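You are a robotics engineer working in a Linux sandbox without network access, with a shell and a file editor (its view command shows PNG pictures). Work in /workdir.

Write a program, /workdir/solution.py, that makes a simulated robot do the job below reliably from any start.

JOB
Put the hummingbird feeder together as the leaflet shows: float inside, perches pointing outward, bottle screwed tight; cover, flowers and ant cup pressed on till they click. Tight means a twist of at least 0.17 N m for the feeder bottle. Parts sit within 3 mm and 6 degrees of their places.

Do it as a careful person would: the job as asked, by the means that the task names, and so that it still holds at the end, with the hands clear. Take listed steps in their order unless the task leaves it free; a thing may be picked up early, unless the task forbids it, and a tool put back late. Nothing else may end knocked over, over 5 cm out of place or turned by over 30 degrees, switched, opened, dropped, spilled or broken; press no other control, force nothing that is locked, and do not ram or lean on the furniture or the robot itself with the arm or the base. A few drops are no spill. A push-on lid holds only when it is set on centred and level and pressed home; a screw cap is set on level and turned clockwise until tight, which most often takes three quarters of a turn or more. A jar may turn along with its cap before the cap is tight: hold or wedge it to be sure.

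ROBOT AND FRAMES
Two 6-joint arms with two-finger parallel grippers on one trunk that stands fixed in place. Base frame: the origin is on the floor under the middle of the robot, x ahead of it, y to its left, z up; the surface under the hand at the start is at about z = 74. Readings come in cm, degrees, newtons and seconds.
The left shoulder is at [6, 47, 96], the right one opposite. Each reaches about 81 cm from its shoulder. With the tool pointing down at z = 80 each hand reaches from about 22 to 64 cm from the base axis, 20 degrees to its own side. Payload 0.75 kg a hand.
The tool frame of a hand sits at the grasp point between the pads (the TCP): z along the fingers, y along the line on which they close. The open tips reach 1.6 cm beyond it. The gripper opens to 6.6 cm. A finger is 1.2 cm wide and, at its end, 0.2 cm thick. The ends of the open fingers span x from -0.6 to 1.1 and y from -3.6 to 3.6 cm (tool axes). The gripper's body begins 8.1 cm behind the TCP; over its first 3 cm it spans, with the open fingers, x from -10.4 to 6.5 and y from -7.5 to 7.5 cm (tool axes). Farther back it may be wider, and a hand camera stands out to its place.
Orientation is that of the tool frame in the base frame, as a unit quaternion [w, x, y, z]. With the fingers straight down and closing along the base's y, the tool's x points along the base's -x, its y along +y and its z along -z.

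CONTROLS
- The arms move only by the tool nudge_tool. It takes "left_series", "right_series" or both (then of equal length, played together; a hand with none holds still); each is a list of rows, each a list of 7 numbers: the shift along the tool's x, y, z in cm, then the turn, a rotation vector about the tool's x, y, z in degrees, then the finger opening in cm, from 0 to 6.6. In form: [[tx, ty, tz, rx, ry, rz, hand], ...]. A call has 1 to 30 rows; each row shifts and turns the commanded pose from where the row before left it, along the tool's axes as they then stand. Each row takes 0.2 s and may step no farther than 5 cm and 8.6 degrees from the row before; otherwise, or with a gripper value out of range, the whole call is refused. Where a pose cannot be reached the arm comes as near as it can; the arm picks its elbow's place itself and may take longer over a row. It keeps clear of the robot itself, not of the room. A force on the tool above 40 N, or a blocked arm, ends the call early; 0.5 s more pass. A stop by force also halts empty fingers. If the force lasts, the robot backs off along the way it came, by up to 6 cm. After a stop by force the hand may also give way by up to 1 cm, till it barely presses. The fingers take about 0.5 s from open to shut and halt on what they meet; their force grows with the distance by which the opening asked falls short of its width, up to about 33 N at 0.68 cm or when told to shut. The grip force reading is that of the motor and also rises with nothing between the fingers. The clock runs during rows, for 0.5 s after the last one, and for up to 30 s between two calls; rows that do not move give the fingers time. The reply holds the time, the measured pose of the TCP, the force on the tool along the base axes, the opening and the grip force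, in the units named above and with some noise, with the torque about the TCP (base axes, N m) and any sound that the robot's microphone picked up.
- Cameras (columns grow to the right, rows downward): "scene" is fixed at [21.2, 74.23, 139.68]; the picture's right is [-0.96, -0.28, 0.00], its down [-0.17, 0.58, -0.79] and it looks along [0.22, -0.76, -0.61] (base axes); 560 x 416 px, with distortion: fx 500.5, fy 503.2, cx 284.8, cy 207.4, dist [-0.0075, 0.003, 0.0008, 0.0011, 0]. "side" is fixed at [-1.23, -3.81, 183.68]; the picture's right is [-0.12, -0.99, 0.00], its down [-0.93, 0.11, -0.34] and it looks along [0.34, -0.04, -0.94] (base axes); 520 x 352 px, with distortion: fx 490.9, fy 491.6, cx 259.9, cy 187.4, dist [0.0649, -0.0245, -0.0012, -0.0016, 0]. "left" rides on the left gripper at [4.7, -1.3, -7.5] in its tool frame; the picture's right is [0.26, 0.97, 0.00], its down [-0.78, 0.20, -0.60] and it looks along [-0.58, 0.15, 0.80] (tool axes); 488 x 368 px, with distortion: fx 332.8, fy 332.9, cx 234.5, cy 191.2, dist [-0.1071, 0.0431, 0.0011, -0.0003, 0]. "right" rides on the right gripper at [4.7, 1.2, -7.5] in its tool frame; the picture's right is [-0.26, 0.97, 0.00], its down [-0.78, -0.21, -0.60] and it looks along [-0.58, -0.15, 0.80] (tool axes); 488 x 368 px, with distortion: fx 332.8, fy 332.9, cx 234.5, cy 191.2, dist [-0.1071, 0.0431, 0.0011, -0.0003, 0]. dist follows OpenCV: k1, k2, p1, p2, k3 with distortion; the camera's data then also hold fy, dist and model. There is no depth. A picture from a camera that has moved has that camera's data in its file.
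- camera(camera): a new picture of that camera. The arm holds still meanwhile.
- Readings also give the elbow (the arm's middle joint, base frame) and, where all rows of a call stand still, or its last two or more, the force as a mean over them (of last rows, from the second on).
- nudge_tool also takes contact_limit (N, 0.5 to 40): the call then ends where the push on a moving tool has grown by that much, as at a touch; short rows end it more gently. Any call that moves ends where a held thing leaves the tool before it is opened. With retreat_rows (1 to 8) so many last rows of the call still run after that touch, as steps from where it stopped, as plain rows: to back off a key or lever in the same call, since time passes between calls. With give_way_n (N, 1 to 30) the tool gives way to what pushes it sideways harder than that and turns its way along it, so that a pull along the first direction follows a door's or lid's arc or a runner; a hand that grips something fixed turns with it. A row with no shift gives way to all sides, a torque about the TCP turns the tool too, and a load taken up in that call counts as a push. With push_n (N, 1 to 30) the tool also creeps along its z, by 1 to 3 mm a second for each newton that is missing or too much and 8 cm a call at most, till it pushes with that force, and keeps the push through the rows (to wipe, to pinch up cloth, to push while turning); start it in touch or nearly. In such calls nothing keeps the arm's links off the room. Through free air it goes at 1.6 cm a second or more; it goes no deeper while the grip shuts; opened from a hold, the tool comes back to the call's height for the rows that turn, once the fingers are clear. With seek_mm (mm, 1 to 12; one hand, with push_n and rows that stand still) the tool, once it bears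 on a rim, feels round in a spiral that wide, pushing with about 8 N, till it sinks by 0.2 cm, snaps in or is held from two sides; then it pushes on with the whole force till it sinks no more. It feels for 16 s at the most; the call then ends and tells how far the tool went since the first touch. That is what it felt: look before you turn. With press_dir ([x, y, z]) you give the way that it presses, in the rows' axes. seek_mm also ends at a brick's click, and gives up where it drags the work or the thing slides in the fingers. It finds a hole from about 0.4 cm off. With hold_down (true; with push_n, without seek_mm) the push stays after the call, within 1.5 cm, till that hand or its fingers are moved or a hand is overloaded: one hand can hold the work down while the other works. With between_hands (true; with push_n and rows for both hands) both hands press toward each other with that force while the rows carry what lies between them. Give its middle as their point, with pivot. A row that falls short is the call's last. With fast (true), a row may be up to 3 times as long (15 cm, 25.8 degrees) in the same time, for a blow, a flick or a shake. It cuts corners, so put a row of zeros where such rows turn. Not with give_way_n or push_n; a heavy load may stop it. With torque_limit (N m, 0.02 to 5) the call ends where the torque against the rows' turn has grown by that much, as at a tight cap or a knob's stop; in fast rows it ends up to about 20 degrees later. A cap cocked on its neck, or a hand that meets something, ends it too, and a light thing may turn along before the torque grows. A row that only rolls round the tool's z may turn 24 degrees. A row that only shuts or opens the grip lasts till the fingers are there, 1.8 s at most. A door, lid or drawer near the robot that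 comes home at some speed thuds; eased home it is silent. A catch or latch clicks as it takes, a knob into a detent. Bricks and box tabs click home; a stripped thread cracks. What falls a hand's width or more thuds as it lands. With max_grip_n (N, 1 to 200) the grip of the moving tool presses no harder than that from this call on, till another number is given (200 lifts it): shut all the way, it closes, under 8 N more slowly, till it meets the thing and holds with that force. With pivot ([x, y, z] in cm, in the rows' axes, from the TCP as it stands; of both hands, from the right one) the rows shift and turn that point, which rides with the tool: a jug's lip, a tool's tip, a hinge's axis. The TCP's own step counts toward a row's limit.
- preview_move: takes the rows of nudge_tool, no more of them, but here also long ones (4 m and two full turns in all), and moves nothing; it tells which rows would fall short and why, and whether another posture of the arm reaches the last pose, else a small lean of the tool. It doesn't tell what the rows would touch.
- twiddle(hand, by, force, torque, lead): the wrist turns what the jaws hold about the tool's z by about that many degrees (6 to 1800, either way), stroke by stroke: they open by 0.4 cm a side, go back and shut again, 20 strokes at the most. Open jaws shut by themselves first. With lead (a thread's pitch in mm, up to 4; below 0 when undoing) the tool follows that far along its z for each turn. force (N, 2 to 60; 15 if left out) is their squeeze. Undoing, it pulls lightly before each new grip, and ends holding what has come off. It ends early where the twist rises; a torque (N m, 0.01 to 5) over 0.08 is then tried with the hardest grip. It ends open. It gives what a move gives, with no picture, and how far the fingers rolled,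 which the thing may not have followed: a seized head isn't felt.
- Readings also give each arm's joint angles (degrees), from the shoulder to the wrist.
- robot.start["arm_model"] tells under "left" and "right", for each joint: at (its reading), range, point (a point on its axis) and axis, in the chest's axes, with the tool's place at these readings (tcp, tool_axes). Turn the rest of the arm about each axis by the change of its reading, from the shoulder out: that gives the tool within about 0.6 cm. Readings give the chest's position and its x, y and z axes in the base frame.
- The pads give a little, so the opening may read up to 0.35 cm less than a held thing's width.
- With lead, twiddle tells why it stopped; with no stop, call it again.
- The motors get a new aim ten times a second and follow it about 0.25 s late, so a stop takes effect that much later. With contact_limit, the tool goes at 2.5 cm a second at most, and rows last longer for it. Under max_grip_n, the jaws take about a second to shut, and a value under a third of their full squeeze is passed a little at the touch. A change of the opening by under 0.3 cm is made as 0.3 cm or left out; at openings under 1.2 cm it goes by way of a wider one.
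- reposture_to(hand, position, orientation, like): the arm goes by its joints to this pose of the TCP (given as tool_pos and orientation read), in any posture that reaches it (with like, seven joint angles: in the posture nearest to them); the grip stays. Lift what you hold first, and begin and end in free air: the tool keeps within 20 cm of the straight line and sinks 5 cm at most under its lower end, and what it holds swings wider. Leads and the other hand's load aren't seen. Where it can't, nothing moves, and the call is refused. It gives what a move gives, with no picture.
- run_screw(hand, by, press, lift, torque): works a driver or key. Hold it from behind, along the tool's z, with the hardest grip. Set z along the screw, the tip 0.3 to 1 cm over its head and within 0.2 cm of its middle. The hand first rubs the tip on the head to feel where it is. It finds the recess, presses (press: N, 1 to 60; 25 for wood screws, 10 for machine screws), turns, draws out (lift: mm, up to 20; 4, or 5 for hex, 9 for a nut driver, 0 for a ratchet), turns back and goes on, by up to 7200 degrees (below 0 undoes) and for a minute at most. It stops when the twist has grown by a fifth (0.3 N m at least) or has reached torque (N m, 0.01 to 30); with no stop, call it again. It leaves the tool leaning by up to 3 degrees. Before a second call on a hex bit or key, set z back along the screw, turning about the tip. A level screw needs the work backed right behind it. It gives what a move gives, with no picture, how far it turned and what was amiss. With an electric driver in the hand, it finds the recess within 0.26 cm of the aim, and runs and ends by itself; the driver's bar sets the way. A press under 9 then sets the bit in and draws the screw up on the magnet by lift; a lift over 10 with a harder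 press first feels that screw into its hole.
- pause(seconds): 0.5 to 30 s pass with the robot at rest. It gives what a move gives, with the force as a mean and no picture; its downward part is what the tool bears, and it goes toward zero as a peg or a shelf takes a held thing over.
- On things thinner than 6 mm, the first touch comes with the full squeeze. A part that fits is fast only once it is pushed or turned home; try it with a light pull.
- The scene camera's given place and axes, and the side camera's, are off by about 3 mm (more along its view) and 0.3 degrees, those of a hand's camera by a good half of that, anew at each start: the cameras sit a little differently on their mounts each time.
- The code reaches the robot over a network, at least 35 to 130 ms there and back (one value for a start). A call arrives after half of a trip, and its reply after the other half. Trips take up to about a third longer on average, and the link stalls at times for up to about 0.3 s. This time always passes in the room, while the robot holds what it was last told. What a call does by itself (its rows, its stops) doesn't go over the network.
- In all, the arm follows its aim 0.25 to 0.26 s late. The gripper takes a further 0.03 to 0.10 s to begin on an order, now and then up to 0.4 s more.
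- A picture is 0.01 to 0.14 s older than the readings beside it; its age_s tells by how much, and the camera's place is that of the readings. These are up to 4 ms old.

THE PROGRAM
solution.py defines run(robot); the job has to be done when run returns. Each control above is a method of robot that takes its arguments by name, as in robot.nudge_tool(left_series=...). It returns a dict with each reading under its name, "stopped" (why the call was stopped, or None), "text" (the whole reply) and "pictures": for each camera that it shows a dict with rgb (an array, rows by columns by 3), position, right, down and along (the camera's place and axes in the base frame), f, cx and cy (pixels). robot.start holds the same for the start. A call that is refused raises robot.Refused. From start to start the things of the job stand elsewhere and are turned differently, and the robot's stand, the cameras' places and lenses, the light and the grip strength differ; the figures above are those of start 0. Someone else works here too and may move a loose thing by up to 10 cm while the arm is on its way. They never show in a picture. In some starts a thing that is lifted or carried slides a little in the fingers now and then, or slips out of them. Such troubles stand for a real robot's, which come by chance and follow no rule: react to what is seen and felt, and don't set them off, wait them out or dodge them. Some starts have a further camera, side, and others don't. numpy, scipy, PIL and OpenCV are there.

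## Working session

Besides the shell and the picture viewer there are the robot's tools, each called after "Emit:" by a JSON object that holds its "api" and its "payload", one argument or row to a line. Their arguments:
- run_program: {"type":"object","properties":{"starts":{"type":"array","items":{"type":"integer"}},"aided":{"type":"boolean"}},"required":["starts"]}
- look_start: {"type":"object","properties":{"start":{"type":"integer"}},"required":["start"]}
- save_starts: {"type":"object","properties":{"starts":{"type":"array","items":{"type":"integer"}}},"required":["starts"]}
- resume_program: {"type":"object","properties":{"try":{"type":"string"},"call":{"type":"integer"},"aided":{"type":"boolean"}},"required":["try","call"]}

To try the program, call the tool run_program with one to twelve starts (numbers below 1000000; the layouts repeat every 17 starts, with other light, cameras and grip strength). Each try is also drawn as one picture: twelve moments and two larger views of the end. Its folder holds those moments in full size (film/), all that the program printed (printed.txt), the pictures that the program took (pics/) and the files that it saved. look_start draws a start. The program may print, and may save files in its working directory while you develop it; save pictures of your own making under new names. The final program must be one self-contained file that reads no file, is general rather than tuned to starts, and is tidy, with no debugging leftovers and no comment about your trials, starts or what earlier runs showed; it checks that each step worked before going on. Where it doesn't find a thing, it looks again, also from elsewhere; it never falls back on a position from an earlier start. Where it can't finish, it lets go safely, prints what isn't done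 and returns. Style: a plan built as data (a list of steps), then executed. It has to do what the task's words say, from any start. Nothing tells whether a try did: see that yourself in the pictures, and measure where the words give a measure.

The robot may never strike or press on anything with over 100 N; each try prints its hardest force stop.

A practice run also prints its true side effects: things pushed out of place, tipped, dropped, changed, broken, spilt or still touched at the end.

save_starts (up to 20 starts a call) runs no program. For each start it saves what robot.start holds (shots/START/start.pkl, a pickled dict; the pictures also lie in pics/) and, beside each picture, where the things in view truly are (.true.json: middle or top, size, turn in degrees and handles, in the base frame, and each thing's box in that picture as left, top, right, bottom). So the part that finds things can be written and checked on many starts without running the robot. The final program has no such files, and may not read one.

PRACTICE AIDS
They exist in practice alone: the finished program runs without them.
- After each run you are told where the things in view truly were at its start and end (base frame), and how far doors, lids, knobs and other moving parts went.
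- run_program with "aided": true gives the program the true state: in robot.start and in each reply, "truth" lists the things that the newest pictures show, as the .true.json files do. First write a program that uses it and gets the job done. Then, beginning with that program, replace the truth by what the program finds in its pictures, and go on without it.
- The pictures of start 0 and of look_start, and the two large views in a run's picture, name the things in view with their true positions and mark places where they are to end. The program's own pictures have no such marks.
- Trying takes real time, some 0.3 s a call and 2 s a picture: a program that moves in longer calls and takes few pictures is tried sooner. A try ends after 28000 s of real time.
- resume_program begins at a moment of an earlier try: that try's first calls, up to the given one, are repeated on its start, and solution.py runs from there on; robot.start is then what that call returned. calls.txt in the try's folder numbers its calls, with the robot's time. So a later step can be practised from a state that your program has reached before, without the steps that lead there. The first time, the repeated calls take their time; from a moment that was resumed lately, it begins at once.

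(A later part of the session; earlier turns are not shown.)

```bash
cd /workdir; cat src/40_calibration.py src/50_room.py src/60_scene.py
```

```text
# ---------------------------------------------------------------- calibration

class Calibration:
    """Finds the arms' errors from sightings of things that rest level on the table.

    A stay is a thing's pose for as long as nothing moves it; all its sightings must agree.
    """
    LEVEL = np.diag(1 / np.array([50, 50, 0.03, 0.15, 0.15, 500]))
    NOISE = np.diag(np.square([0.02, 0.02, 0.03, 0.1, 0.1, 0.1]))

    def __init__(self, arms):
        self.arms, self.stays, self.sightings = arms, [], []

    def begin_stay(self, pose):
        self.stays.append(pose)

    def add(self, view, match):
        axes = np.kron(np.eye(2), view.camera[:3, :3])
        scatter = axes.T @ np.linalg.inv(match.firmness + 1e-3 * np.eye(6)) @ axes + self.NOISE
        weight = np.linalg.inv(np.linalg.cholesky(scatter))
        self.sightings.append((view.arm, view.q, inv(view.camera) @ match.pose, weight, len(self.stays) - 1))
        for _ in range(4):
            self.improve()

    def improve(self):
        """One Gauss-Newton step on the errors of both arms and on all stays."""
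        size = 30 + 6 * len(self.stays)
        normal, pull = np.zeros((size, size)), np.zeros(size)

        def demand(columns, slopes, misses):
            normal[np.ix_(columns, columns)] += slopes.T @ slopes
            pull[columns] -= slopes.T @ misses

        for index, arm in enumerate(self.arms):
            demand(15 * index + np.arange(15), np.diag(1 / CALIBRATION_SPREAD), arm.error / CALIBRATION_SPREAD)
        for index, stay in enumerate(self.stays):
            misses = np.r_[0, 0, stay[2, 3] - TABLE, np.degrees(np.cross(Z, axis_of(stay)))]
            demand(30 + 6 * index + np.arange(6), self.LEVEL, self.LEVEL @ misses)
        for arm, q, seen, weight, index in self.sightings:
            camera = arm.tool(q) @ arm.eye
            weight = weight @ np.kron(np.eye(2), camera[:3, :3].T)
            misses = weight @ twist_to(self.stays[index], camera @ seen)
            slopes = weight @ np.c_[arm.error_effects(q, origin(camera @ seen)), -np.eye(6)]
            trust = 1 / np.sqrt(np.hypot(1, norm(misses) / 5))
            demand(np.r_[15 * self.arms.index(arm) + np.arange(15), 30 + 6 * index + np.arange(6)],
                   trust * slopes, trust * misses)
        step = np.linalg.solve(normal, pull)
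        for index, arm in enumerate(self.arms):
            arm.error = arm.error + step[15 * index:15 * index + 15]
        self.stays = [twisted(stay, twist) for stay, twist in zip(self.stays, step[30:].reshape(-1, 6))]
# ---------------------------------------------------------------- the room and moving through it

class Room:
    """Everything the hands can run into, and safe ways between those things."""

    def __init__(self, robot):
        self.arms = [Arm(robot, 'left'), Arm(robot, 'right')]
        self.things = []
        self.furniture = [fixture('table', (-50, 150), (-150, 150), (0, TABLE)),
                          fixture('platform', (-30, 18.5), (-64, 64), (0, 83.6))]
        self.random = np.random.default_rng(0)

    def load(self, arm):
        return [thing for thing in self.things if thing.is_on(arm)]

    def obstacles(self, *spared):
        return self.furniture + [thing for thing in self.things if not any(thing.is_on(one) for one in spared)]

    def load_points(self, root):
        """Points on a thing, or a hand's load, with all that is fixed to it, in the root's frame."""
        points = [apply(inv(root.pose) @ thing.pose, thing.kind.bulk.points[::1 + len(thing.kind.bulk.points) // 120])
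                  for thing in self.things if thing.is_on(root)]
        return np.vstack([np.zeros((0, 3))] + points)

    @staticmethod
    def room_for(points, obstacles):
        """The least distance from each set of points to the obstacles."""
        return np.min([obstacle.distance(points).min(-1, initial=99) for obstacle in obstacles], 0)

    def clearance(self, arm, postures, gap, obstacles, load=np.zeros((0, 3))):
        """The free room round the arm in each posture; its bulky links count as a little larger."""
        frames = arm.chain(postures + arm.error[:6])
        forearm = np.moveaxis(np.linspace(origin(frames[2]), origin(frames[3]), 8), 0, -2)
        tips = apply(frames[-1], np.vstack([finger_points(round(gap, 1)), load]))
        return np.minimum(self.room_for(tips, obstacles),
                          np.minimum(self.room_for(apply(frames[-1], HAND_BODY), obstacles) - 0.6,
                                     self.room_for(forearm, obstacles) - 5))

    def route(self, arm, goal):
        """Postures that lead to the goal: out of the tight spot, across as low as is safe, and in again."""
        obstacles, load = self.obstacles(arm), self.load_points(arm)
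        ends = np.array([arm.q, goal])
        margin = min(1.3, *self.clearance(arm, ends, arm.gap, obstacles, load) - 0.15)
        tools = arm.tool(ends)
        inward = unit((arm.shoulder - origin(tools)) * [1, 1, 0])

        def free(a, b, margin):
            postures = np.linspace(a, b, int(np.abs(a - b) @ [0.7, 0.7, 0.6, 0.3, 0.3, 0.15]) + 2)
            return all(self.clearance(arm, part, arm.gap, obstacles, load).min() > margin
                       for part in (postures[2::4], postures) if len(part))

        @cache
        def via(end, rise, back):
            height = max(origin(tools)[:, 2].min() + rise - tools[end, 2, 3], 0)
            posture = arm.solve(shift(height * Z + back * inward[end]) @ tools[end]) if height or back else ends[end]
            return posture if not np.isnan(posture).any() and free(ends[end], posture, margin) else None

        if norm(np.diff(origin(tools), axis=0))[0] < 8 and free(*ends, margin):
            return [goal]
        ways = grid((0, 1.5, 3, 5, 8, 12, 17, 23, 30), (0, 3, 8, 16), (0, 3, 8, 16))
        for wanted in (1.3, margin):
            for rise, out, back in ways[np.argsort(ways @ [1, 0.6, 0.6], kind='stable')]:
                first, second = via(0, rise, out), via(1, rise, back)
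                if first is not None and second is not None and free(first, second, wanted):
                    return [first, first, second, second, goal]
        raise Trouble(f'the {arm.hand} arm has no free way')

    def go(self, arm, goal):
        arm.follow(self.route(arm, goal))

    def park(self, arm):
        goal = arm.solve(shift([30, 55 * arm.side, 102]) @ DOWN)
        if norm(arm.q - goal) > 6:
            self.go(arm, goal)

    def use(self, arm):
        """Gets the other arm out of the way."""
        self.park(next(other for other in self.arms if other is not arm))

    def best_view(self, arm, tools, points, cost):
        """The free posture, for one of these poses, that is cheapest and shows most of the points."""
        postures, hidden = arm.solve(tools), finger_mask(arm, arm.gap)
        for thing in self.load(arm):
            hidden |= silhouette(arm.lens, arm.picture_size, inv(arm.pose @ arm.eye) @ thing.pose, thing.kind.bulk.solids)
        hidden[:8] = hidden[-8:] = hidden[:, :8] = hidden[:, -8:] = 1
        cost = cost(postures) + 12 * sample(hidden, project(arm.lens, apply(inv(tools @ arm.eye), points))).mean(1)
        obstacles, load = self.obstacles(arm), self.load_points(arm)
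        for chunk in np.array_split(np.argsort(cost)[:min(np.isfinite(cost).sum(), 600)], 30):
            free = chunk[self.clearance(arm, postures[chunk], arm.gap, obstacles, load) > 1.5]
            if len(free):
                return postures[free[0]]
        raise Trouble(f'the {arm.hand} arm has nowhere to look from')

    def viewpoint(self, arm, points, distances, unlike=(), slant=45):
        """A posture from which the camera sees the points, other than the given postures."""
        count = 4000
        tools = rot(self.random.normal(0, 18, (count, 3)) * [1, 1, 0]) @ turn(Z, self.random.uniform(0, 360, count)) @ DOWN
        spots = np.c_[self.random.uniform(0.15, 0.85, (count, 2)) * arm.picture_size, np.ones(count)]
        rays = unit(np.einsum('nij,nj->ni', (tools @ arm.eye)[:, :3, :3], spots @ inv(arm.lens).T))
        places = points.mean(0) - rays * self.random.uniform(*distances, (count, 1))

        def cost(postures):
            novelty = norm((postures[:, None] - np.reshape(unlike, (-1, 6))) * [1, 1.5, 1.5, 1, 1, 0.5]).min(1, initial=90)
            return np.maximum(angle_between(rays, -Z) - slant, 0) / 5 + norm(postures - arm.q) / 120 - novelty / 25

        return self.best_view(arm, shift(places - origin(tools @ arm.eye)) @ tools, points, cost)

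    def side_step(self, arm, pose, points):
        """A posture close to this pose of the tool, and hardly turned from it, from which the camera sees the points."""
        steps = self.random.normal(0, 1, (3000, 6)) * [4, 4, 4, 4, 4, 4] * self.random.uniform(0.2, 2, (3000, 1))
        return self.best_view(arm, twisted(pose, steps), points, lambda postures: norm(postures - arm.solve(pose)) / 7)

    def photograph(self, arm):
        return View(arm, arm.robot.camera(camera=arm.hand)['pictures'][arm.hand])
# ---------------------------------------------------------------- knowing where things are

FEEDER_MARKS = lathe((8.5, 1), (6, 2.6), sides=12)


def marks_of(thing):
    """A few points spread over a thing."""
    points = thing.kind.looks.points
    return apply(thing.pose, points[::1 + len(points) // 40])


class Scene(Room):
    """The room together with the ways of finding things in it and of keeping track of them."""

    def __init__(self, robot):
        super().__init__(robot)
        self.table = np.array([[18, -80], [90, 80]])
        self.leaflet = fixture('leaflet', (0, 1), (-1, 1), (0, 1), shift([200, 0, 0]))
        self.feeder = None

    def all_of(self, kind):
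        return [thing for thing in self.things if thing.kind is kind]

    def on_table_top(self, spot):
        behind = apply(inv(self.leaflet.pose), spot)[0]
        return (spot[:2] > self.table[0]).all() and (spot[:2] < self.table[1]).all() and (behind[0] < 0 or abs(behind[1]) > 21)

    def sight(self, view, thing):
        """A view with the pixels that tell nothing about this thing: what is before it or of its colour."""
        eye = origin(view.camera)

        def hides(other):
            if other is thing or other.kind in BLOCKS:
                return False
            if other.kind.colour == thing.kind.colour or (other.kind.colour, thing.kind.colour) == ('red', 'pink'):
                return True
            if thing.is_on(other) or thing.is_on(view.arm):
                return False
            return other.is_on(thing) or norm(other.centre - eye) < norm(thing.centre - eye)

        return view, view.hiding(filter(hides, self.things))

    def spotted(self, kind, views, known, spread=RESTING):
        """Matches of a kind to whatever the known things leave unexplained in the views, the surest first."""
        matches = []
        for view in views:
            hidden = view.hiding([thing for thing in known if thing.kind not in BLOCKS] + [self.leaflet], 5)
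            for blob in candidates(view, kind, hidden, self.on_table_top):
                match = recognise([(view, hidden)], kind, blob, spread)
                if match.score > 0.5:
                    match.score *= min(1, 0.55 + 0.5 * in_sight(view, kind, match.pose, hidden))
                    matches.append(match)
        return sorted(matches, key=lambda match: -match.score)

    def discover(self, kind, views):
        """Adds the parts of a kind that are still missing and that the views show."""
        for match in self.spotted(kind, views, self.things):
            thing = Thing(kind, match.pose)
            apart = all(other.distance(thing.centre[None]) > 0.4 * kind.looks.radius
                        for other in self.things if other.kind not in BLOCKS)
            if match.score > 0.45 and apart and len(self.all_of(kind)) < kind.count:
                self.things.append(thing)

    # the first look round

    def sweep(self, arm, aside):
        """Pictures of an arm's half of the table from above."""
        side, views = arm.side, []
        near = [shift([24, (y + aside) * side, 99]) @ turn(Y, 14) for y in (58, 41, 23, 5)]
        far = [shift([42, (y + aside) * side, 100]) @ turn(Z, -side * yaw) @ turn(Y, -4)
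               for y, yaw in ((8, 8), (25, 0), (41, 0), (58, 0))]
        self.use(arm)
        arm.grip(OPEN)
        for pose in near + far:
            self.go(arm, arm.solve(pose @ DOWN))
            views.append(self.photograph(arm))
        return views

    def calibrate(self):
        """Looks at the base in many postures, which shows how the arms differ from their readings."""
        calibration, base = Calibration(self.arms), self.feeder
        for arm in self.arms[::-1]:
            self.use(arm)
            postures, used = [], 0
            while used < 8 and len(postures) < 13:
                postures.append(self.viewpoint(arm, apply(base.pose, FEEDER_MARKS), (23, 34), postures, slant=50))
                self.go(arm, postures[-1])
                view = self.photograph(arm)
                match = self.search(base, [(view, view.blocked)], LOOSE, LOOSE)
                if match.score > 0.7 and match.points > 100:
                    change = twist_to(base.pose, match.pose)
                    if not calibration.stays or norm(change[[0, 1, 5]] / [1, 1, 6]) > (1 if used > 1 else 5):
                        calibration.begin_stay(match.pose)
                    calibration.add(view, match)
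                    base.pose, used = calibration.stays[-1], used + 1
            if used < 5:
                raise Trouble(f'the {arm.hand} camera does not see the base')

    def survey(self):
        """Calibrates both arms and finds the furniture and all parts."""
        self.things, self.feeder, views = [], None, []
        self.furniture[2:] = [fixture('things', (18, 100), (-100, 100), (0, 88)),
                              fixture('leaflet', (0, 30), (-100, 100), (0, 31), shift([48, 0, TABLE]) @ turn(Y, 29.7))]
        for aside in (0, 8, 4):
            for arm in self.arms:
                views += self.sweep(arm, aside)
                remove_cast(arm, [view for view in views if view.arm is arm])
            if self.feeder is None:
                match = best_of(self.spotted(BASE, views, [], LOOSE))
                if match.score < 0.7:
                    continue
                self.feeder = Thing(BASE, on_table(BASE, levelled(match.pose)))
                self.things.append(self.feeder)
                self.calibrate()
                self.table = np.array(find_table(views))
                self.leaflet = find_leaflet(views, self.table[1, 0])
            for kind in PARTS[1:]:
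                self.discover(kind, views)
            if all(len(self.all_of(kind)) == kind.count for kind in PARTS):
                break
        if self.feeder is None:
            raise Trouble('the base is nowhere to be seen')
        self.things += find_blocks(views, self.things, self.on_table_top)
        (_, right), (far, left) = self.table
        self.furniture[2:] = [self.leaflet, fixture('wall', (far, 200), (-200, 200), (0, 200)),
                              fixture('ledge', (far - 7, 200), (-200, 200), (96, 200)),
                              fixture('neighbour', (0, 200), (-200, right), (0, 92)),
                              fixture('neighbour', (0, 200), (left, 200), (0, 92))]

    # looking again

    def search(self, thing, sights, near, anew):
        """The best match of a thing close to where it was or, failing that, in its neighbourhood."""
        kind, (view, hidden) = thing.kind, sights[-1]
        match = refine(sights, kind, thing.pose, near)
        if match.score < 0.8:
            blobs_near = candidates(view, kind, hidden, lambda spot: norm((spot - thing.centre)[:2]) < 16 and self.on_table_top(spot))
            other = best_of(recognise(sights, kind, blob, anew) for blob in blobs_near)
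            if max(match.score, other.score) < 0.75 and len(sights) > 1 and kind in (PERCH, FLOWER):
                odd = best_of(recognise(sights, kind, blob, LOOSE, ANY_TURN) for blob in blobs_near)
                other = odd if odd.score > other.score + 0.05 else other
            match = other if other.score > match.score + 0.03 else match
        match.pose = spun_like(kind, match.pose, thing.pose)
        return match

    def locate(self, thing, views):
        """Updates a thing's pose from pictures; False if they do not show it."""
        if thing is self.feeder:
            thing.pose = on_table(BASE, levelled(thing.pose))
        match = self.search(thing, [self.sight(view, thing) for view in views], LEVEL if thing is self.feeder else KNOWN, RESTING)
        if match.score < 0.55 or match.points < (50 if thing is self.feeder else 25):
            return False
        thing.pose, thing.lost = match.pose, False
        return True

    def inspect(self, arm, thing):
        """Looks at a thing from near, and if it is gone, round about from higher up."""
        self.use(arm)
        size, postures, views = thing.kind.looks.radius, [], []
        for attempt in range(8):
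            points, distances = marks_of(thing), (13 + size, 18 + size)
            if attempt and not views:
                points, distances = thing.centre + lathe((5, 0), (11, 0), sides=12), (27, 36)
            postures.append(self.viewpoint(arm, points, distances, postures, slant=35))
            self.go(arm, postures[-1])
            views = views[-1:] + [self.photograph(arm)]
            if self.locate(thing, views):
                if len(views) > 1 or thing.kind is not PERCH and distances[0] < 27:
                    return
            else:
                view, hidden = self.sight(views[-1], thing)
                unsure = candidates(view, thing.kind, hidden, lambda spot: norm(spot - thing.centre) < 3)
                views = [view] if unsure or self.locate(thing, [view]) else []
        if thing is not self.feeder:
            self.things.remove(thing)
        raise Trouble(f'the {thing.kind.name} is not where it was')

    def measure_held(self, view, thing):
        """Fits the part between the fingers; False if it is not there."""
        match = fit([self.sight(view, thing)], thing.kind, thing.pose, HELD, (12, 8, 5, 3, 2), view.arm.pose[:3, :3])
        if match.share < 0.4 or match.points < 20:
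            return False
        thing.pose = match.pose
        return True

    def sits(self, view, thing):
        """How well a picture shows a part in the place where it has been put, from 0 to 1."""
        sights = [self.sight(view, thing)]
        return refine(sights, thing.kind, thing.pose, SEATED).score if in_sight(view, thing.kind, thing.pose, sights[0][1]) > 0.3 else 0
```

```bash
cd /workdir; cat src/70_planner.py src/80_skills.py
```

```text
# ---------------------------------------------------------------- choosing arm, grasp and goal

HOVER = 5.0
RELAY_COST = 4.0


@cache
def grasps(kind):
    """All poses of the tool on a part in which the fingers fit round it, and the grip of each."""
    poses, grips = [], []
    for grip in kind.grips:
        frames = np.array([pose_from([np.cross(axis, -Z), axis, -Z], grip.centre) for axis in grip.axes])
        tools = frames[:, None, None] @ turn(Y, np.arange(-180, 180, grip.step))[:, None] @ about_z(2) @ shift(grip.depth * Z - PAD)
        tools = tools.reshape(-1, 4, 4)
        for gap in (grip.width + 0.4, grip.gap):
            hand = np.vstack([finger(gap, side, z) for side in (-1, 1) for z in np.arange(1.6, -6, -0.3)] + [HAND_BODY])
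            tools = tools[kind.bulk.distance(apply(tools, hand)).min(1) > 0.02]
        poses += list(tools)
        grips += [grip] * len(tools)
    return np.array(poses), grips


@dataclass
class Move:
    """One carry: an arm takes a thing with a grasp and brings it to a goal, a seat or a spot on the table.

    A part that is let go over the table comes to `rest` in a pose of its own.
    """
    cost: float
    arm: Arm = None
    thing: Thing = None
    grasp: np.ndarray = None
    grip: Grip = None
    goal: np.ndarray = None
    rest: np.ndarray = None


class Planner(Scene):
    """Weighs up the ways of bringing a part somewhere."""

    @staticmethod
    def strain(arm, tools):
        """How awkward these poses of the tool are: far from upright or near the ends of the joints' travel."""
        tilt = angle_between(axis_of(tools), -Z)
        cost = np.full(tilt.shape, np.inf)
        q = arm.solve(tools[tilt < 62])
        near_end = np.maximum(1 - np.minimum(q - JOINT_LOW, JOINT_HIGH - q) / [10, 12, 25, 40, 15, 25], 0)
        cost[tilt < 62] = np.nan_to_num((tilt[tilt < 62] / 28) ** 2 + 2 * np.square(near_end).sum(-1), nan=np.inf)
        return cost

    def effort(self, arm, tools, grips, lift, obstacles):
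        """The cost of having the tool in these poses, with room to come and go and to lift the part."""
        cost = self.strain(arm, tools)
        gaps = np.broadcast_to([grip.gap for grip in grips], cost.shape)
        for gap in np.unique(gaps):
            chosen = np.isfinite(cost) & (gaps == gap)
            _, first, same = np.unique(np.int32(np.round(tools[chosen][:, :3].reshape(-1, 12) * 50 + 0.123)), axis=0,
                                       return_index=True, return_inverse=True)
            poses, room = tools[chosen][first], np.ones(len(first))
            for way in (poses, poses @ shift(-2 * Z), poses @ shift(-HOVER * Z), shift(lift * Z) @ poses):
                postures = arm.solve(way)
                room[np.isnan(postures[:, 0])] = 0
                for part in np.array_split(np.flatnonzero(room > 0.1), 1 + len(poses) // 200):
                    room[part] = np.minimum(room[part], self.clearance(arm, postures[part], gap, obstacles))
            cost[chosen] += np.where(room > 0.1, 2 * (1 - room) ** 2, np.inf)[same.ravel()]
        return cost

    def fetching(self, arm, thing):
        """The cost of each grasp on a thing where it lies."""
        poses, grips = grasps(thing.kind)
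        return self.effort(arm, thing.pose @ poses, grips, 3, self.obstacles(thing, arm)) + [grip.cost for grip in grips]

    def direct(self, thing, goals, lift):
        """The best single carry of a thing to one of the goals."""
        poses, grips = grasps(thing.kind)
        best = Move(np.inf)
        for arm in self.arms:
            fetch = self.fetching(arm, thing)
            usable = np.flatnonzero(fetch < min(best.cost, fetch.min() + 6))
            if len(usable):
                cost = fetch[usable] + self.effort(arm, goals[:, None] @ poses[usable], [grips[k] for k in usable],
                                                   lift, self.obstacles(thing, arm))
                goal, index = np.unravel_index(cost.argmin(), cost.shape)
                if cost.min() < best.cost:
                    best = Move(cost.min(), arm, thing, poses[usable[index]], grips[usable[index]], goals[goal])
        return best

    def free_spots(self, spared, inset, step=2):
        """Spots on the table top and the free room round each."""
        spots = grid(np.arange(max(self.table[0, 0], 20) + inset, self.table[1, 0] - inset, step),
                     np.arange(self.table[0, 1] + inset, self.table[1, 1] - inset, step), [TABLE])
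        spots = spots[[self.on_table_top(spot) for spot in spots]]
        room = np.full(len(spots), 99.0)
        for obstacle in self.obstacles(*spared)[2:]:
            hull = cv2.convexHull(np.float32(apply(obstacle.pose, obstacle.kind.bulk.points)[:, :2]))
            room = np.minimum(room, [-cv2.pointPolygonTest(hull, tuple(map(float, spot[:2])), True) for spot in spots])
        return spots, room

    def places_for(self, thing):
        """Free places on the table: the poses in which to let a thing go, those it comes to rest in, and their cost."""
        kind = thing.kind
        spots, room = self.free_spots([thing], 3 + kind.looks.radius)
        crowded = np.maximum(kind.looks.radius + 6 - room, 0) ** 2 / 8 + np.where(room < kind.looks.radius + 1.5, np.inf, 0)
        reach = np.array([stretch(arm, spots, 48) + np.maximum(38 - distance_from(arm, spots), 0) for arm in self.arms])
        chosen = {index for score in (*reach, reach.sum(0)) for index in spread_out(spots, score + crowded, 2, 5)}
        if not chosen:
            raise Trouble(f'there is no room for the {kind.name}')
        places = [(spots[index], crowded[index], yaw, drop) for index in chosen for yaw in about_z(12) for drop in kind.drops]
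        let_go, resting = (on_table(kind, np.array([shift(spot) @ yaw @ drop[k] @ shift(-kind.looks.centre)
                                                    for spot, _, yaw, drop in places])) for k in (0, 1))
        return let_go, resting, np.array([crowd + angle_between(drop[0][2, :3], drop[1][2, :3]) / 40 for _, crowd, _, drop in places])

    def over_table(self, arm, kind, places):
        """The cost of each grasp on a part in each of these free places."""
        poses, grips = grasps(kind)
        hands = np.array([apply(pose, np.vstack([finger_points(grip.gap)[[0, 1, 4, 5, 60, 61, 64, 65]], HAND_BODY]))
                          for pose, grip in zip(poses, grips)])
        levels, same = np.unique(places[:, 2].round(3), axis=0, return_inverse=True)
        lowest = (hands @ levels[:, :3].T + levels[:, 3] - TABLE - np.r_[np.zeros(8), np.full(len(HAND_BODY), 0.6)][:, None]).min(1)
        place, index = np.nonzero(lowest.T[same.ravel()] > 0.15)
        cost = np.full((len(places), len(poses)), np.inf)
        cost[place, index] = self.strain(arm, places[place] @ poses[index])
        return cost

    def relay(self, thing, goals, lift):
        """The best first carry of a series that lays a part down and takes it anew till it can go to a goal."""
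        poses, grips = grasps(thing.kind)
        let_go, resting, penalty = self.places_for(thing)
        penalty, extra = penalty + RELAY_COST, np.array([grip.cost for grip in grips])
        seat = [self.effort(arm, goals[:, None] @ poses, grips, lift, self.obstacles(thing, arm)).min(0) + extra for arm in self.arms]
        put, take = ([self.over_table(arm, thing.kind, places) for arm in self.arms] for places in (let_go, resting))
        onward = np.full(len(let_go), np.inf)
        for _ in range(3):
            held = [np.minimum(seat[k], (put[k] + (onward + penalty)[:, None]).min(0)) for k in range(2)]
            onward = np.min([(take[k] + held[k] + extra).min(1) for k in range(2)], 0)
        best = Move(np.inf)
        for k, arm in enumerate(self.arms):
            cost = self.fetching(arm, thing) + put[k] + (onward + penalty)[:, None]
            order = np.argsort(cost, axis=None)[:min(np.isfinite(cost).sum(), 400)]
            place, index = np.unravel_index(order, cost.shape)
            if len(order):
                total = cost[place, index] - put[k][place, index] + self.effort(
                    arm, let_go[place] @ poses[index], [grips[i] for i in index], 3, self.obstacles(thing, arm))
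                if total.min() < best.cost:
                    place, index = place[total.argmin()], index[total.argmin()]
                    best = Move(total.min(), arm, thing, poses[index], grips[index], let_go[place], resting[place])
        return best

    def next_move(self, things, goals, lift):
        """A good carry for one of the things: straight to a goal if that is easy enough."""
        best = Move(np.inf)
        for plan, good_enough in ((self.direct, 3), (self.relay, 12)):
            for thing in sorted(things, key=lambda thing: norm(thing.centre - self.feeder.centre)):
                best = min(best, plan(thing, goals, lift), key=lambda move: move.cost)
                if best.cost < good_enough:
                    break
            if best.cost < 8:
                break
        if best.arm is None:
            raise Trouble(f'no hand can bring the {things[0].kind.name} to its place')
        return best

    def site_cost(self, spots, parts):
        """How hard it is to bring the parts to a feeder that stands on these spots, and to screw its bottle tight."""
        onto = np.array([stretch(arm, spots, 51) for arm in self.arms])
        cost = 30 * np.min([stretch(arm, spots, 53) for arm in self.arms], 0)
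        for part in parts:
            fetch = np.array([stretch(arm, part.centre, 55) for arm in self.arms])
            cost += np.minimum((fetch[:, None] + onto).min(0) - fetch.min(), onto.min(0) + 2 * RELAY_COST)
        return cost

    def better_site(self, parts):
        """The carry of the feeder to a place that suits the parts better; its cost is net of that gain."""
        feeder = self.feeder
        spots, room = self.free_spots([feeder], 9, step=1)
        cost = self.site_cost(spots, parts) + np.where(room > 9.6, np.maximum(13 - room, 0) ** 2 / 4, np.inf)
        cost += np.maximum(31 - spots[:, 0], 0) ** 2 / 2 - self.site_cost(feeder.centre[None], parts)
        best = Move(np.inf)
        for index in spread_out(spots, cost, 5, 4):
            if cost[index] < min(best.cost, -RELAY_COST):
                move = self.direct(feeder, shift(spots[index]) @ about_z(12), 3)
                move.cost += cost[index]
                best = min(best, move, key=lambda move: move.cost)
        return best


def distance_from(arm, spots):
    return norm((spots - arm.shoulder)[..., :2])


def stretch(arm, spots, easy):
    """A cost that grows as spots lie farther from an arm's shoulder than is easy."""
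    return np.maximum(distance_from(arm, spots) - easy, 0) ** 2 / 50


def spread_out(spots, cost, count, apart):
    """The indices of the cheapest few spots that lie well apart."""
    chosen = []
    for index in np.argsort(cost)[:np.isfinite(cost).sum()]:
        if len(chosen) < count and all(norm(spots[index] - spots[other]) >= apart for other in chosen):
            chosen.append(index)
    return chosen
# ---------------------------------------------------------------- handling parts

class Handler(Planner):
    """Takes parts, carries them, sets them down and pushes them into their seats."""

    def __init__(self, robot):
        super().__init__(robot)
        self.move = None

    def go_to(self, arm, pose):
        posture = arm.solve(pose)
        if np.isnan(posture).any():
            raise Trouble(f'the {arm.hand} arm cannot reach that far')
        self.go(arm, posture)

    def pick(self, move):
        """Takes a thing and lifts it; False if it has turned out to lie otherwise than was thought."""
        arm, thing, planned = move.arm, move.thing, move.thing.pose
        self.use(arm)
        arm.opening = arm.gap = move.grip.gap
        self.go(arm, self.side_step(arm, thing.pose @ move.grasp @ shift(-HOVER * Z), marks_of(thing)))
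        views = []
        for distance in (2.5, 0):
            views.append(self.photograph(arm))
            if not self.locate(thing, views) and (distance or not self.locate(thing, views[:1])):
                self.inspect(arm, thing)
                return False
            change = twist_to(planned, thing.pose)
            if norm(change[:3]) > 1 or norm(change[3:]) > 12:
                return False
            goal = thing.pose @ move.grasp
            if distance:
                self.go_to(arm, goal @ shift(-HOVER * Z))
            arm.slide(goal @ shift(-distance * Z))
        arm.tip = PAD
        arm.settle(goal, 0.15)
        arm.grip(0)
        if not self.holds(move):
            self.let_go(move)
            thing.lost = True
            raise Trouble(f'the fingers missed the {thing.kind.name}')
        self.move = move
        thing.give_to(arm)
        arm.slide(shift(3 * Z) @ arm.pose)
        self.check_held(move)
        return True

    @staticmethod
    def holds(move):
        return max(move.grip.width - 0.5, 0.05) < move.arm.gap < move.grip.width + 0.25

    def check_held(self, move):
        view = self.photograph(move.arm)
        if not self.measure_held(view, move.thing):
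            raise Trouble(f'the {move.thing.kind.name} is not between the fingers as it should be')
        return view

    def let_go(self, move, holder=None):
        move.thing.give_to(holder)
        self.move = None
        move.arm.grip(move.grip.gap)
        move.arm.slide(move.arm.pose @ shift(-HOVER * Z))

    def lay_down(self, move):
        arm, thing = move.arm, move.thing
        self.go_to(arm, shift(3 * Z) @ move.goal @ inv(thing.place))
        self.check_held(move)
        arm.slide(shift(0.1 * Z) @ move.goal @ inv(thing.place))
        self.let_go(move)
        thing.pose, thing.lost = move.goal if move.rest is None else move.rest, True

    def recover(self):
        """Gets the hands empty and clear after a mishap; a part that is still held is laid on the table."""
        move, self.move = self.move, None
        if move is None:
            for arm in self.arms:
                if self.clearance(arm, arm.q[None], arm.gap, self.obstacles(arm))[0] < 1:
                    arm.slide(arm.pose @ shift(-3 * Z))
            return
        arm, thing = move.arm, move.thing
        arm.grip(0)
        if arm.gap < min(0.5 * move.grip.width, move.grip.width - 0.35):
            thing.give_to(None)
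            thing.pose, thing.lost = on_table(thing.kind, thing.pose), True
            return
        self.move = move
        arm.slide(shift(2.5 * Z) @ arm.pose)
        let_go, resting, cost = self.places_for(thing)
        cost = cost + self.effort(arm, let_go @ inv(thing.place), [move.grip], 3, self.obstacles(arm))
        move.goal, move.rest = let_go[cost.argmin()], resting[cost.argmin()]
        self.lay_down(move)

    def line_up(self, move, seat, depth):
        """Holds a part just over the mouth of its seat, by pictures of both; returns the tool's pose at home."""
        arm, thing, feeder = move.arm, move.thing, self.feeder

        def goal(height):
            return feeder.pose @ seat @ shift(height * Z) @ inv(thing.place)

        bottom = thing.kind.bulk.low[2] * Z
        marks = np.vstack([apply(seat, lathe((1.2, depth), sides=12) + bottom), FEEDER_MARKS])
        for _ in range(4):
            self.go(arm, self.side_step(arm, goal(depth + 2), apply(feeder.pose, marks)))
            before = feeder.pose
            if not self.locate(feeder, [self.check_held(move)]):
                self.inspect(arm, feeder)
            elif norm(origin(before) - origin(feeder.pose)) < 1:
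                break
        self.go_to(arm, goal(depth + 2))
        arm.slide(goal(depth + 0.6))
        self.locate(feeder, [self.check_held(move)])
        arm.tip = apply(thing.place, bottom)[0]
        return goal(0)

    @staticmethod
    def sink(arm, home, depth, force):
        """Lowers the held part into its seat, pressing harder where it resists; returns how high it still is."""
        arm.settle(shift((depth + 0.5) * Z) @ home, 0.05)
        height, push, arm.snapped = -arm.miss(home)[2], 0, False
        for _ in range(40):
            inside = height < depth - 0.4
            arm.lean(shift((height - (0.4 if inside and height > 0.6 else 0.22)) * Z) @ home, push)
            progress, height = height + arm.miss(home)[2], -arm.miss(home)[2]
            stuck = progress < 0.06
            if arm.snapped or height < (-0.5 if force else 0.15) or stuck and arm.force[2] > (max(force, 5) if inside else 7):
                break
            push += stuck * (3.5 if arm.force[2] > 5 else 1.5)
            if push > 36:
                break
        arm.lean(arm.pose, 0)
        return height

    def insert(self, move, seat, joint):
        """Puts the held part into its seat and lets go; a miss is tried again a little to one side."""
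        arm = move.arm
        for attempt in range(6):
            aside = shift(turn(Z, 137 * attempt)[:3, 0] * 0.05 * max(attempt - 1, 0))
            height = self.sink(arm, aside @ self.line_up(move, seat, joint.depth), joint.depth, joint.force)
            if arm.snapped if joint.clicks else abs(height) < 0.45:
                self.let_go(move, self.feeder)
                move.thing.place = seat
                return
            arm.slide(shift((joint.depth + 2 - height) * Z) @ arm.pose)
        raise Trouble(f'the {move.thing.kind.name} does not go home')
```

```bash
cd /workdir; cat src/90_assembly.py; cat dev.py state.py rv.py ov.py
```

```text
# ---------------------------------------------------------------- the assembly

@dataclass(eq=False)
class Joint:
    """How a kind of part is put on.

    It may sit in any of the `seats`, which are given on the base or on the cover, in any of `spins` turns;
    it goes `depth` deep and is pressed with `force` newtons at the most.
    """
    kind: Kind
    seats: np.ndarray
    spins: int
    depth: float
    force: float
    clicks: bool = False
    on_cover: bool = False


FLOAT_ON_PIN = Joint(FLOAT, shift([0.4 * Z]), 24, 2.2, 0)
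COVER_ON_BASE = Joint(COVER, shift([2.02 * Z]), 4, 0.65, 32, clicks=True)
FLOWER_IN_COVER = Joint(FLOWER, about_z(4) @ shift([4.3, 0, 0.15]), 20, 0.92, 27, clicks=True, on_cover=True)
PERCH_IN_LUG = Joint(PERCH, about_z(4) @ shift([7.5, 0, 2.57]), 1, 1.52, 8)
BOTTLE_IN_NECK = Joint(BOTTLE, shift([3.95 * Z]), 24, 1.07, 5)
CUP_ON_STUD = Joint(CUP, shift([14.86 * Z]), 24, 1.0, 32, clicks=True)

THREAD_TURN = 900
THREAD_PITCH = 0.3
TIGHT = 0.17
WRIST_FRICTION = 0.05


class Assembler(Handler):
    """The steps of the leaflet. Each can be begun again after a mishap."""

    def __init__(self, robot):
        super().__init__(robot)
        self.cover_seat, self.screwed = None, 0

    def mounted(self, kind):
        return [thing for thing in self.all_of(kind) if thing.holder is self.feeder]

    def loose(self, kind):
        return [thing for thing in self.all_of(kind) if thing.holder is None]

    def nearest_arm(self, thing):
        return min(self.arms, key=lambda arm: distance_from(arm, thing.centre) + 0.2 * norm(origin(arm.pose) - thing.centre))

    def update(self, kind):
        """Looks for all things that are not where they were, and sweeps the table if no part of this kind is known."""
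        for thing in [thing for thing in self.things if thing.lost]:
            self.inspect(self.nearest_arm(thing), thing)
        if not self.loose(kind):
            aside = self.random.uniform(0, 8)
            self.discover(kind, [view for arm in self.arms for view in self.sweep(arm, aside)])
        if not self.loose(kind):
            raise Trouble(f'no {kind.name} is to be seen')

    def mount(self, joint, count=1):
        """Puts on parts of a kind until `count` of them sit."""
        kind = joint.kind
        for _ in range(8):
            if len(self.mounted(kind)) >= count:
                return
            self.update(kind)
            seats = self.cover_seat @ joint.seats if joint.on_cover else joint.seats
            seats = [seat for seat in seats if all(norm(origin(seat) - origin(part.place)) > 1 for part in self.mounted(kind))]
            goals = (self.feeder.pose @ np.array(seats)[:, None] @ about_z(joint.spins)).reshape(-1, 4, 4)
            move = self.next_move(self.loose(kind), goals, joint.depth + 2.3)
            seat = inv(self.feeder.pose) @ move.goal
            if not self.pick(move):
                continue
            if move.rest is not None:
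                self.lay_down(move)
                continue
            self.insert(move, seat, joint)
            if not joint.clicks and not self.confirm(move.arm, move.thing):
                raise Trouble(f'the {kind.name} does not sit in its place')
        if len(self.mounted(kind)) < count:
            raise Trouble(f'the {kind.name} could not be taken')

    def confirm(self, arm, thing):
        """Whether pictures show a part in its seat; if not, it counts as loose and lost."""
        postures = []
        for attempt in range(3):
            if attempt:
                points = np.vstack([marks_of(thing), apply(self.feeder.pose, FEEDER_MARKS)])
                postures.append(self.viewpoint(arm, points, (20, 28), postures))
                self.go(arm, postures[-1])
            view = self.photograph(arm)
            self.locate(self.feeder, [view])
            if self.sits(view, thing) > 0.55:
                return True
        thing.give_to(None)
        thing.lost = True
        return False

    def close_base(self):
        """Presses the cover on; from then on base and cover are one thing."""
        feeder = self.feeder
        if self.cover_seat is None:
            self.mount(COVER_ON_BASE)
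            self.things = [thing for thing in self.things if thing.holder is not feeder]
            self.cover_seat = COVER_ON_BASE.seats[0]
            feeder.kind = covered_base(self.cover_seat)
        arm = self.nearest_arm(feeder)
        self.use(arm)
        self.go(arm, self.viewpoint(arm, apply(feeder.pose, FEEDER_MARKS), (20, 25), slant=30))
        view = self.photograph(arm)
        for _ in range(3):
            if not self.locate(feeder, [view]):
                self.inspect(arm, feeder)
                raise Trouble('the feeder has moved')
            cover = fit([self.sight(view, feeder)], COVER, feeder.pose @ self.cover_seat, np.r_[SEATED[:3], 0.01, 0.01, 3], (4, 3, 2))
            self.cover_seat = COVER_ON_BASE.seats[0] @ turn(Z, rotvec(inv(feeder.pose) @ cover.pose)[2])
            feeder.kind = covered_base(self.cover_seat)

    def bring_within_reach(self, *kinds):
        """Moves the feeder by its neck if the parts that are still to come are then easier to put on."""
        for _ in range(4):
            self.update(kinds[0])
            move = self.better_site([thing for kind in kinds for thing in self.loose(kind)])
            if move.cost > -1:
                return
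            if self.pick(move):
                self.lay_down(move)
                self.inspect(move.arm, self.feeder)
                return

    def tighten_bottle(self):
        """Screws the bottle in from above while pressing down, which keeps the feeder from turning along."""
        self.mount(BOTTLE_IN_NECK)
        feeder, bottle = self.feeder, self.mounted(BOTTLE)[0]
        grasps_from_above = shift(10.2 * Z) @ about_z(72) @ DOWN
        arm = min(self.arms, key=lambda arm: distance_from(arm, feeder.centre))
        self.use(arm)
        arm.opening, arm.gap, arm.tip = OPEN, OPEN, np.zeros(3)

        def grasp():
            tools = bottle.pose @ grasps_from_above
            return tools[np.nan_to_num(np.abs(arm.solve(tools)[:, 5] + 158), nan=999).argmin()]

        self.go(arm, self.side_step(arm, shift(HOVER * Z) @ grasp(), apply(feeder.pose, FEEDER_MARKS)))
        if not self.locate(feeder, [self.photograph(arm)]):
            self.inspect(arm, feeder)
        self.go_to(arm, shift(HOVER * Z) @ grasp())
        twist = 0
        while twist < TIGHT + 0.07 and self.screwed < 1.6 * THREAD_TURN:
            arm.follow([arm.solve(grasp())]) if twist else arm.slide(grasp())
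            arm.settle(grasp(), 0.1)
            turned, twist = self.stroke(arm)
            self.screwed += turned
            bottle.place = shift(-THREAD_PITCH * min(self.screwed, THREAD_TURN) / 360 * Z) @ BOTTLE_IN_NECK.seats[0]
        arm.slide(arm.pose @ shift(-HOVER * Z))
        feeder.lost = True
        if twist < TIGHT + 0.03 or self.screwed < 0.7 * THREAD_TURN:
            raise Trouble(f'the bottle has a twist of {twist:.2f} N m after {self.screwed:.0f} degrees')

    @staticmethod
    def stroke(arm):
        """One turn of the wrist with the bottle; returns how far it went and the twist that it ended with."""
        def press():
            for force in (6, 12, 15, 18):
                if arm.force[2] < 16:
                    arm.lean(arm.pose, force)

        arm.grip(0)
        start, twist = arm.q[5], 0.01
        try:
            if abs(arm.gap - 5.1) > 0.4:
                raise Trouble('the fingers missed the bottle')
            press()
            if arm.send(np.tile([0, 0, 0, 0, 0, 12], (int((135 - start) / 12), 1)), torque_limit=0.12)['stopped']:
                arm.aim = arm.q - arm.play(arm.q)[0]
                press()
                while twist < TIGHT + 0.07 and arm.q[5] < 160:
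                    arm.insist([[0, 0, 0, 0, 0, 4]])
                    twist = np.mean([arm.torque[2], arm.send(np.zeros((1, 6))) and arm.torque[2]]) - WRIST_FRICTION
            arm.lean(arm.pose, 0)
        finally:
            arm.grip(OPEN)
        return arm.q[5] - start, max(twist, 0.01)

    def check_feeder(self):
        """Looks whether the perches and the cup are still in place, and puts back what is not."""
        for joint in (PERCH_IN_LUG, CUP_ON_STUD):
            for part in self.mounted(joint.kind):
                arm = self.nearest_arm(self.feeder)
                self.use(arm)
                self.confirm(arm, part)
            self.mount(joint, joint.kind.count)

    def withdraw(self):
        for arm in self.arms:
            self.park(arm)


@dataclass
class Step:
    name: str
    action: callable
    arguments: tuple = ()


PLAN = [
    Step('find the parts', Assembler.survey),
    Step('set the float on its pin', Assembler.mount, (FLOAT_ON_PIN,)),
    Step('press the cover on', Assembler.close_base),
    Step('stand the feeder where the flowers reach it', Assembler.bring_within_reach, (FLOWER, PERCH, BOTTLE, CUP)),
    *(Step(f'press flower {count} on', Assembler.mount, (FLOWER_IN_COVER, count)) for count in (1, 2, 3, 4)),
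    Step('stand the feeder where the other parts reach it', Assembler.bring_within_reach, (PERCH, BOTTLE, CUP)),
    *(Step(f'set perch {count} in, pointing outward', Assembler.mount, (PERCH_IN_LUG, count)) for count in (1, 2, 3, 4)),
    Step('set the bottle into the neck', Assembler.mount, (BOTTLE_IN_NECK,)),
    Step('screw the bottle tight', Assembler.tighten_bottle),
    Step('press the ant cup on', Assembler.mount, (CUP_ON_STUD,)),
    Step('check the feeder', Assembler.check_feeder),
    Step('take the hands away', Assembler.withdraw),
]
ATTEMPTS = 6


def succeeds(robot, action, *arguments):
    try:
        action(*arguments)
        return True
    except (Trouble, robot.Refused) as trouble:
        print(f'  {trouble}')
        return False


def carry_out(robot, assembler, step):
    for _ in range(ATTEMPTS):
        if succeeds(robot, step.action, assembler, *step.arguments):
            return True
        any(succeeds(robot, assembler.recover) for _ in range(3))
    return False


def run(robot):
    assembler = Assembler(robot)
    for index, step in enumerate(PLAN):
        if not carry_out(robot, assembler, step):
            succeeds(robot, assembler.withdraw)
            print('Not done:', '; '.join(step.name for step in PLAN[index:]))
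            return
    print('The feeder is assembled.')
"""development helpers: logging proxy, truth"""
import pickle, time, sys, os, json, numpy as np
import cv2; cv2.setNumThreads(1)
np.set_printoptions(precision=2,suppress=True,linewidth=200)
class Proxy:
    def __init__(s,robot):
        s.robot=robot; s.start=robot.start; s.Refused=robot.Refused; s.n=0; s.log=[]; s.truth=robot.start.get('truth'); s.clock=robot.start.get('clock',0); s.tag=''
        s.f=open('calls.pkl','wb'); s.t=open('log.txt','w'); s.last=robot.start
    def note(s,*a):
        print(f'[{s.n} t={s.clock:.0f} cpu={time.process_time():.0f}]',*a,file=s.t,flush=True)
    def __getattr__(s,name):
        f=getattr(s.robot,name)
        def call(**k):
            r=f(**k); s.n+=1; s.clock=r.get('clock',s.clock)
            if 'truth' in r and r['truth'] and name=='camera': s.truth=r['truth']
            if 'left_tool_pos' in r: s.last=r
            q={a:b for a,b in r.items() if a!='pictures'}
            q['pictures']={c:{a:b for a,b in p.items() if a!='rgb'} for c,p in r.get('pictures',{}).items()}
            pickle.dump((s.n,name,k,q,s.tag),s.f); s.f.flush(); return r
        return call
def load(run):
    out=[]; f=open(f'/workdir/runs/{run}/calls.pkl','rb')
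    while True:
        try: out.append(pickle.load(f))
        except EOFError: return out
NAMES={'feeder base':'base','feeder float':'float','feeder cover':'cover','feeder flower':'flower','feeder perch':'perch','feeder bottle':'bottle','ant cup':'ant cup'}
def truth_pose(F,t):
    kind={k.name:k for k in F.PARTS}[NAMES[t['name']]]
    R=F.turn(F.Z,t['yaw'])@F.turn(F.Y,t['tilt']); c={'perch':[1.4,0,-.85],'bottle':[0,0,6.35],'ant cup':[0,0,1.9]}.get(kind.name,kind.looks.centre)
    return kind,F.shift(t['centre'])@R@F.shift(-np.array(c,float))
"""pickling the workshop for resume"""
import pickle, numpy as np
def table(F): return {('k',i):k for i,k in enumerate(F.PARTS+F.BLOCKS)}
def save(F,S,path,extra=None):
    T={id(k):n for n,k in table(F).items()}; rb=S.arms[0].robot
    class P(pickle.Pickler):
        def persistent_id(s,o): return 'robot' if o is rb else T.get(id(o))
    P(open(path,'wb')).dump((S.__dict__,extra))
def restore(F,cls,robot,path):
    T=table(F)
    class U(pickle.Unpickler):
        def persistent_load(s,n): return robot if n=='robot' else T[n]
    S=cls.__new__(cls); d,extra=U(open(path,'rb')).load(); S.__dict__.update(d); return S,extra
"""views of a run made with exp.full: views_of(run, calls) -> Views with the run's calibration"""
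from data import *
import state
def views_of(run,want=lambda n:True):
    ns=sorted(int(f.split('_')[-1][:-4]) for f in glob.glob(f'runs/{run}/state_*.pkl')); S,_=state.restore(F,Assembler,None,f'runs/{run}/state_{[n for n in ns if n>0][0]}.pkl')
    arms={a.hand:a for a in S.arms}; files=sorted(f for f in glob.glob(f'runs/{run}/pics/*.png') if not os.path.basename(f).startswith('000')); i=0; out={}
    files.sort(key=lambda f:int(os.path.basename(f).split('_')[0]))
    for n,name,k,q,tag in load(run):
        if name=='camera':
            h=k['camera']; f=files[i]; i+=1
            if want(n):
                import copy; a=copy.copy(arms[h]); v=View(a,dict(q['pictures'][h],rgb=cv2.imread(f)[...,::-1])); v.n=n; out[n]=v
        elif 'left_tool_pos' in q:
            for a in arms.values(): a.read(q)
    return out,S
def logged(run,pattern):
    import re
    return sorted({int(l[1:].split()[0]) for l in open(f'runs/{run}/log.txt') if re.search(pattern,l) and l[0]=='['})
import sys,cv2,numpy as np
from mont import mont
run=sys.argv[1]; ns=sys.argv[2].split(','); cols=int(sys.argv[3]) if len(sys.argv)>3 else 3; k=float(sys.argv[4]) if len(sys.argv)>4 else 1
ims=[cv2.resize(cv2.imread(f'runs/{run}/ov/{int(n):03d}.png')[...,::-1],None,fx=k,fy=k,interpolation=cv2.INTER_AREA if k<1 else cv2.INTER_CUBIC) for n in ns]
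mont(ims,'view/a.png',cols,ns)
```

```bash
cd /workdir; cat sh2.py | head -60; cat e1.py; cat solution.py; ls runs | tail -30; du -sh runs; df -h . | tail -1
```

```text
from sh1 import *
np.set_printoptions(precision=3)
def bottle(t):
    nr,nl,r1,r2,z2,R,z3,z4,r5,z5,r6,z6,dr,dz0,dz1,sr=t
    return Kind('b','pink',[lathe((r1,nl),(r2,z2),(R,z3),(R,z4),(r5,z5),(r6,z6))],patches={'red':[lathe((dr,dz0),(dr,dz1)),lathe((sr,11.7),(sr,12.62),(sr-.08,12.7),sides=16)],'white':[lathe((nr,0),(nr,nl))]})
data=[]
for run in [p.split('/')[1] for p in sorted(glob.glob('runs/017_*'))]+['016_start13']:
    ns=logged(run,'locate bottle True|sits bottle'); V,S=views_of(run,lambda n:n in ns)
    for v in V.values():
        for blob in candidates(v,BOTTLE,v.blocked,lambda s:norm(s-origin(v.camera))<36):
            m=recognise([(v,v.blocked)],BOTTLE,blob,KNOWN)
            if m.score>.68: data.append((v,m.pose,v.blocked,np.array([1,1,.3,2,2,1])))
for run in RUNS:
    for v in views(run,['bottle'])[0]:
        for blob in candidates(v,BOTTLE,v.blocked,lambda s:norm(s-origin(v.camera))<34):
            m=recognise([(v,v.blocked)],BOTTLE,blob,KNOWN)
            if m.score>.68: data.append((v,m.pose,v.blocked,np.array([1,1,.3,2,2,1])))
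print(len(data))
t,poses=bundle(data,bottle,[1.27,2.25,1.27,2.25,3.3,2.58,3.8,10.9,2.35,11.3,1.55,11.7,1.56,11.5,11.72,.49],[.1,.1,.2,.2,.05,.03,.2,.2,.2,.05,.2,.2,.1,.2,.2,.1])
print(np.array([[p[2,2],p[2,3]] for p in poses]).round(2).tolist())
k=bottle(t); ims=[]
for (v,_,_,_),p in list(zip(data,poses))[::max(1,len(data)//8)][:8]:
    im=show(v)
    for s in [k.solids]+list(k.patches.values()): overlay(im,v,p,s)
    ims.append(crop(v,apply(p,k.looks.centre)[0],7,400,im))
mont(ims,'view/a.png',4,['']*8)
from exp import *
def go(robot):
    P=Proxy(robot); instrument(Assembler,P); S=Assembler(P); F.print=lambda *a:P.note('PRINT',*a)
    me=int(os.getcwd().split('start')[1])
    try:
        for i in (0,1,2,13):
            P.note('STEP',i)
            if not carry_out(P,S,PLAN[i]): P.note('FAILED'); return
        state.save(F,S,f'state_{P.n}.pkl',14); P.note('READY')
        test(P,S,me)
    except Exception: P.note(traceback.format_exc()); print('CRASH')
def test(P,S,me):
    feeder,bottle=S.feeder,S.mounted(BOTTLE)[0]
    arm=min(S.arms,key=lambda a:distance_from(a,feeder.centre)); S.use(arm); arm.opening=arm.gap=OPEN; arm.tip=np.zeros(3)
    def grasp(h):
        tools=bottle.pose@shift(h*Z)@about_z(72)@DOWN
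        return tools[np.nan_to_num(np.abs(arm.solve(tools)[:,5]+158),nan=999).argmin()]
    def say(*a): P.note('EXP',*a,'F',arm.force,'T',arm.torque,'p',origin(arm.pose)-origin(feeder.pose),'tilt %.1f'%angle_between(axis_of(arm.pose),-Z),'q6 %.0f'%arm.q[5],'gap',arm.gap,arm.reply.get('heard') or '',(arm.reply['stopped'] or '')[:20])
    def look():
        S.go(arm,S.side_step(arm,shift(HOVER*Z)@grasp(10.2),apply(feeder.pose,FEEDER_MARKS)))
        if not S.locate(feeder,[S.photograph(arm)]): S.inspect(arm,feeder)
    def grab(h,off=0):
        look(); S.go_to(arm,shift(HOVER*Z)@grasp(10.2)); g=grasp(h)@shift(off*X); arm.slide(g); arm.settle(g,.08); say('at'); arm.grip(0); say('gripped')
    def drop():
        arm.lean(arm.pose,0); arm.grip(OPEN); arm.slide(shift((feeder.pose[2,3]+19.5-arm.pose[2,3])*Z)@arm.pose)
    def roll(n,step=12,**k):
        r=arm.send(np.tile([0,0,0,0,0,step],(n,1)),**k); arm.aim[5]=arm.q[5]; return r
    def press(f):
        for x in np.arange(3,f+.1,3): arm.lean(arm.pose,x)
    def turns(h,push,off=0,chunks=6):
        grab(h,off); press(push); say('pressed',push)
        for _ in range(chunks):
            roll(4); say('roll'); S.screwed+=48
            if 'pop' in str(arm.reply.get('heard')): return True
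        drop(); bottle.place=shift(-.3*min(S.screwed,900)/360*Z)@BOTTLE_IN_NECK.seats[0]
    def tilt(h,axis):
        grab(h); g=arm.pose; arm.slide(shift(.6*Z)@g@turn(axis,4)); say('tilted')
        arm.lean(shift(-.3*Z)@arm.pose,0); say('down')
        for f in range(2,27,2):
            arm.lean(arm.pose,f); say('push',f)
            if 'pop' in str(arm.reply.get('heard')): return True
        drop()
    if me==3: tilt(10.2,X) or tilt(10.2,Y) or turns(10.2,15,.3)
    if me==9: turns(6,6) or tilt(6,X) or tilt(6,Y) or turns(6,15,.3)
    if me==14: turns(10.2,9,.25) or turns(10.2,12,.25) or turns(10.2,15,.25)
    if me==11: turns(6,9,.25) or turns(6,12,.25) or turns(6,15,.25)
    if me==0: turns(10.2,0) or turns(10.2,3) or turns(10.2,3) or turns(10.2,6,chunks=2) or tilt(10.2,X)
    if me==4: turns(6,0) or turns(6,3) or turns(6,3) or turns(6,6,chunks=2) or tilt(6,X)
    if arm.opening==0: drop()
    look()
import sys; sys.path.insert(0,'/workdir')
from e1 import *
def run(robot): go(robot)
005_start2
005_start8
006_start0
006_start1
006_start11
006_start12
006_start15
006_start16
006_start5
006_start7
006_start8
006_start9
007_start13
007_start6
008_start6
009_start6
010_start6
011_start6
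012_start6
013_start6
014_start6
015_start6
016_start13
016_start6
017_start0
017_start11
017_start14
017_start3
017_start4
017_start9
740M	runs
/dev/vda        252G  2.2G   79G   3% /
```

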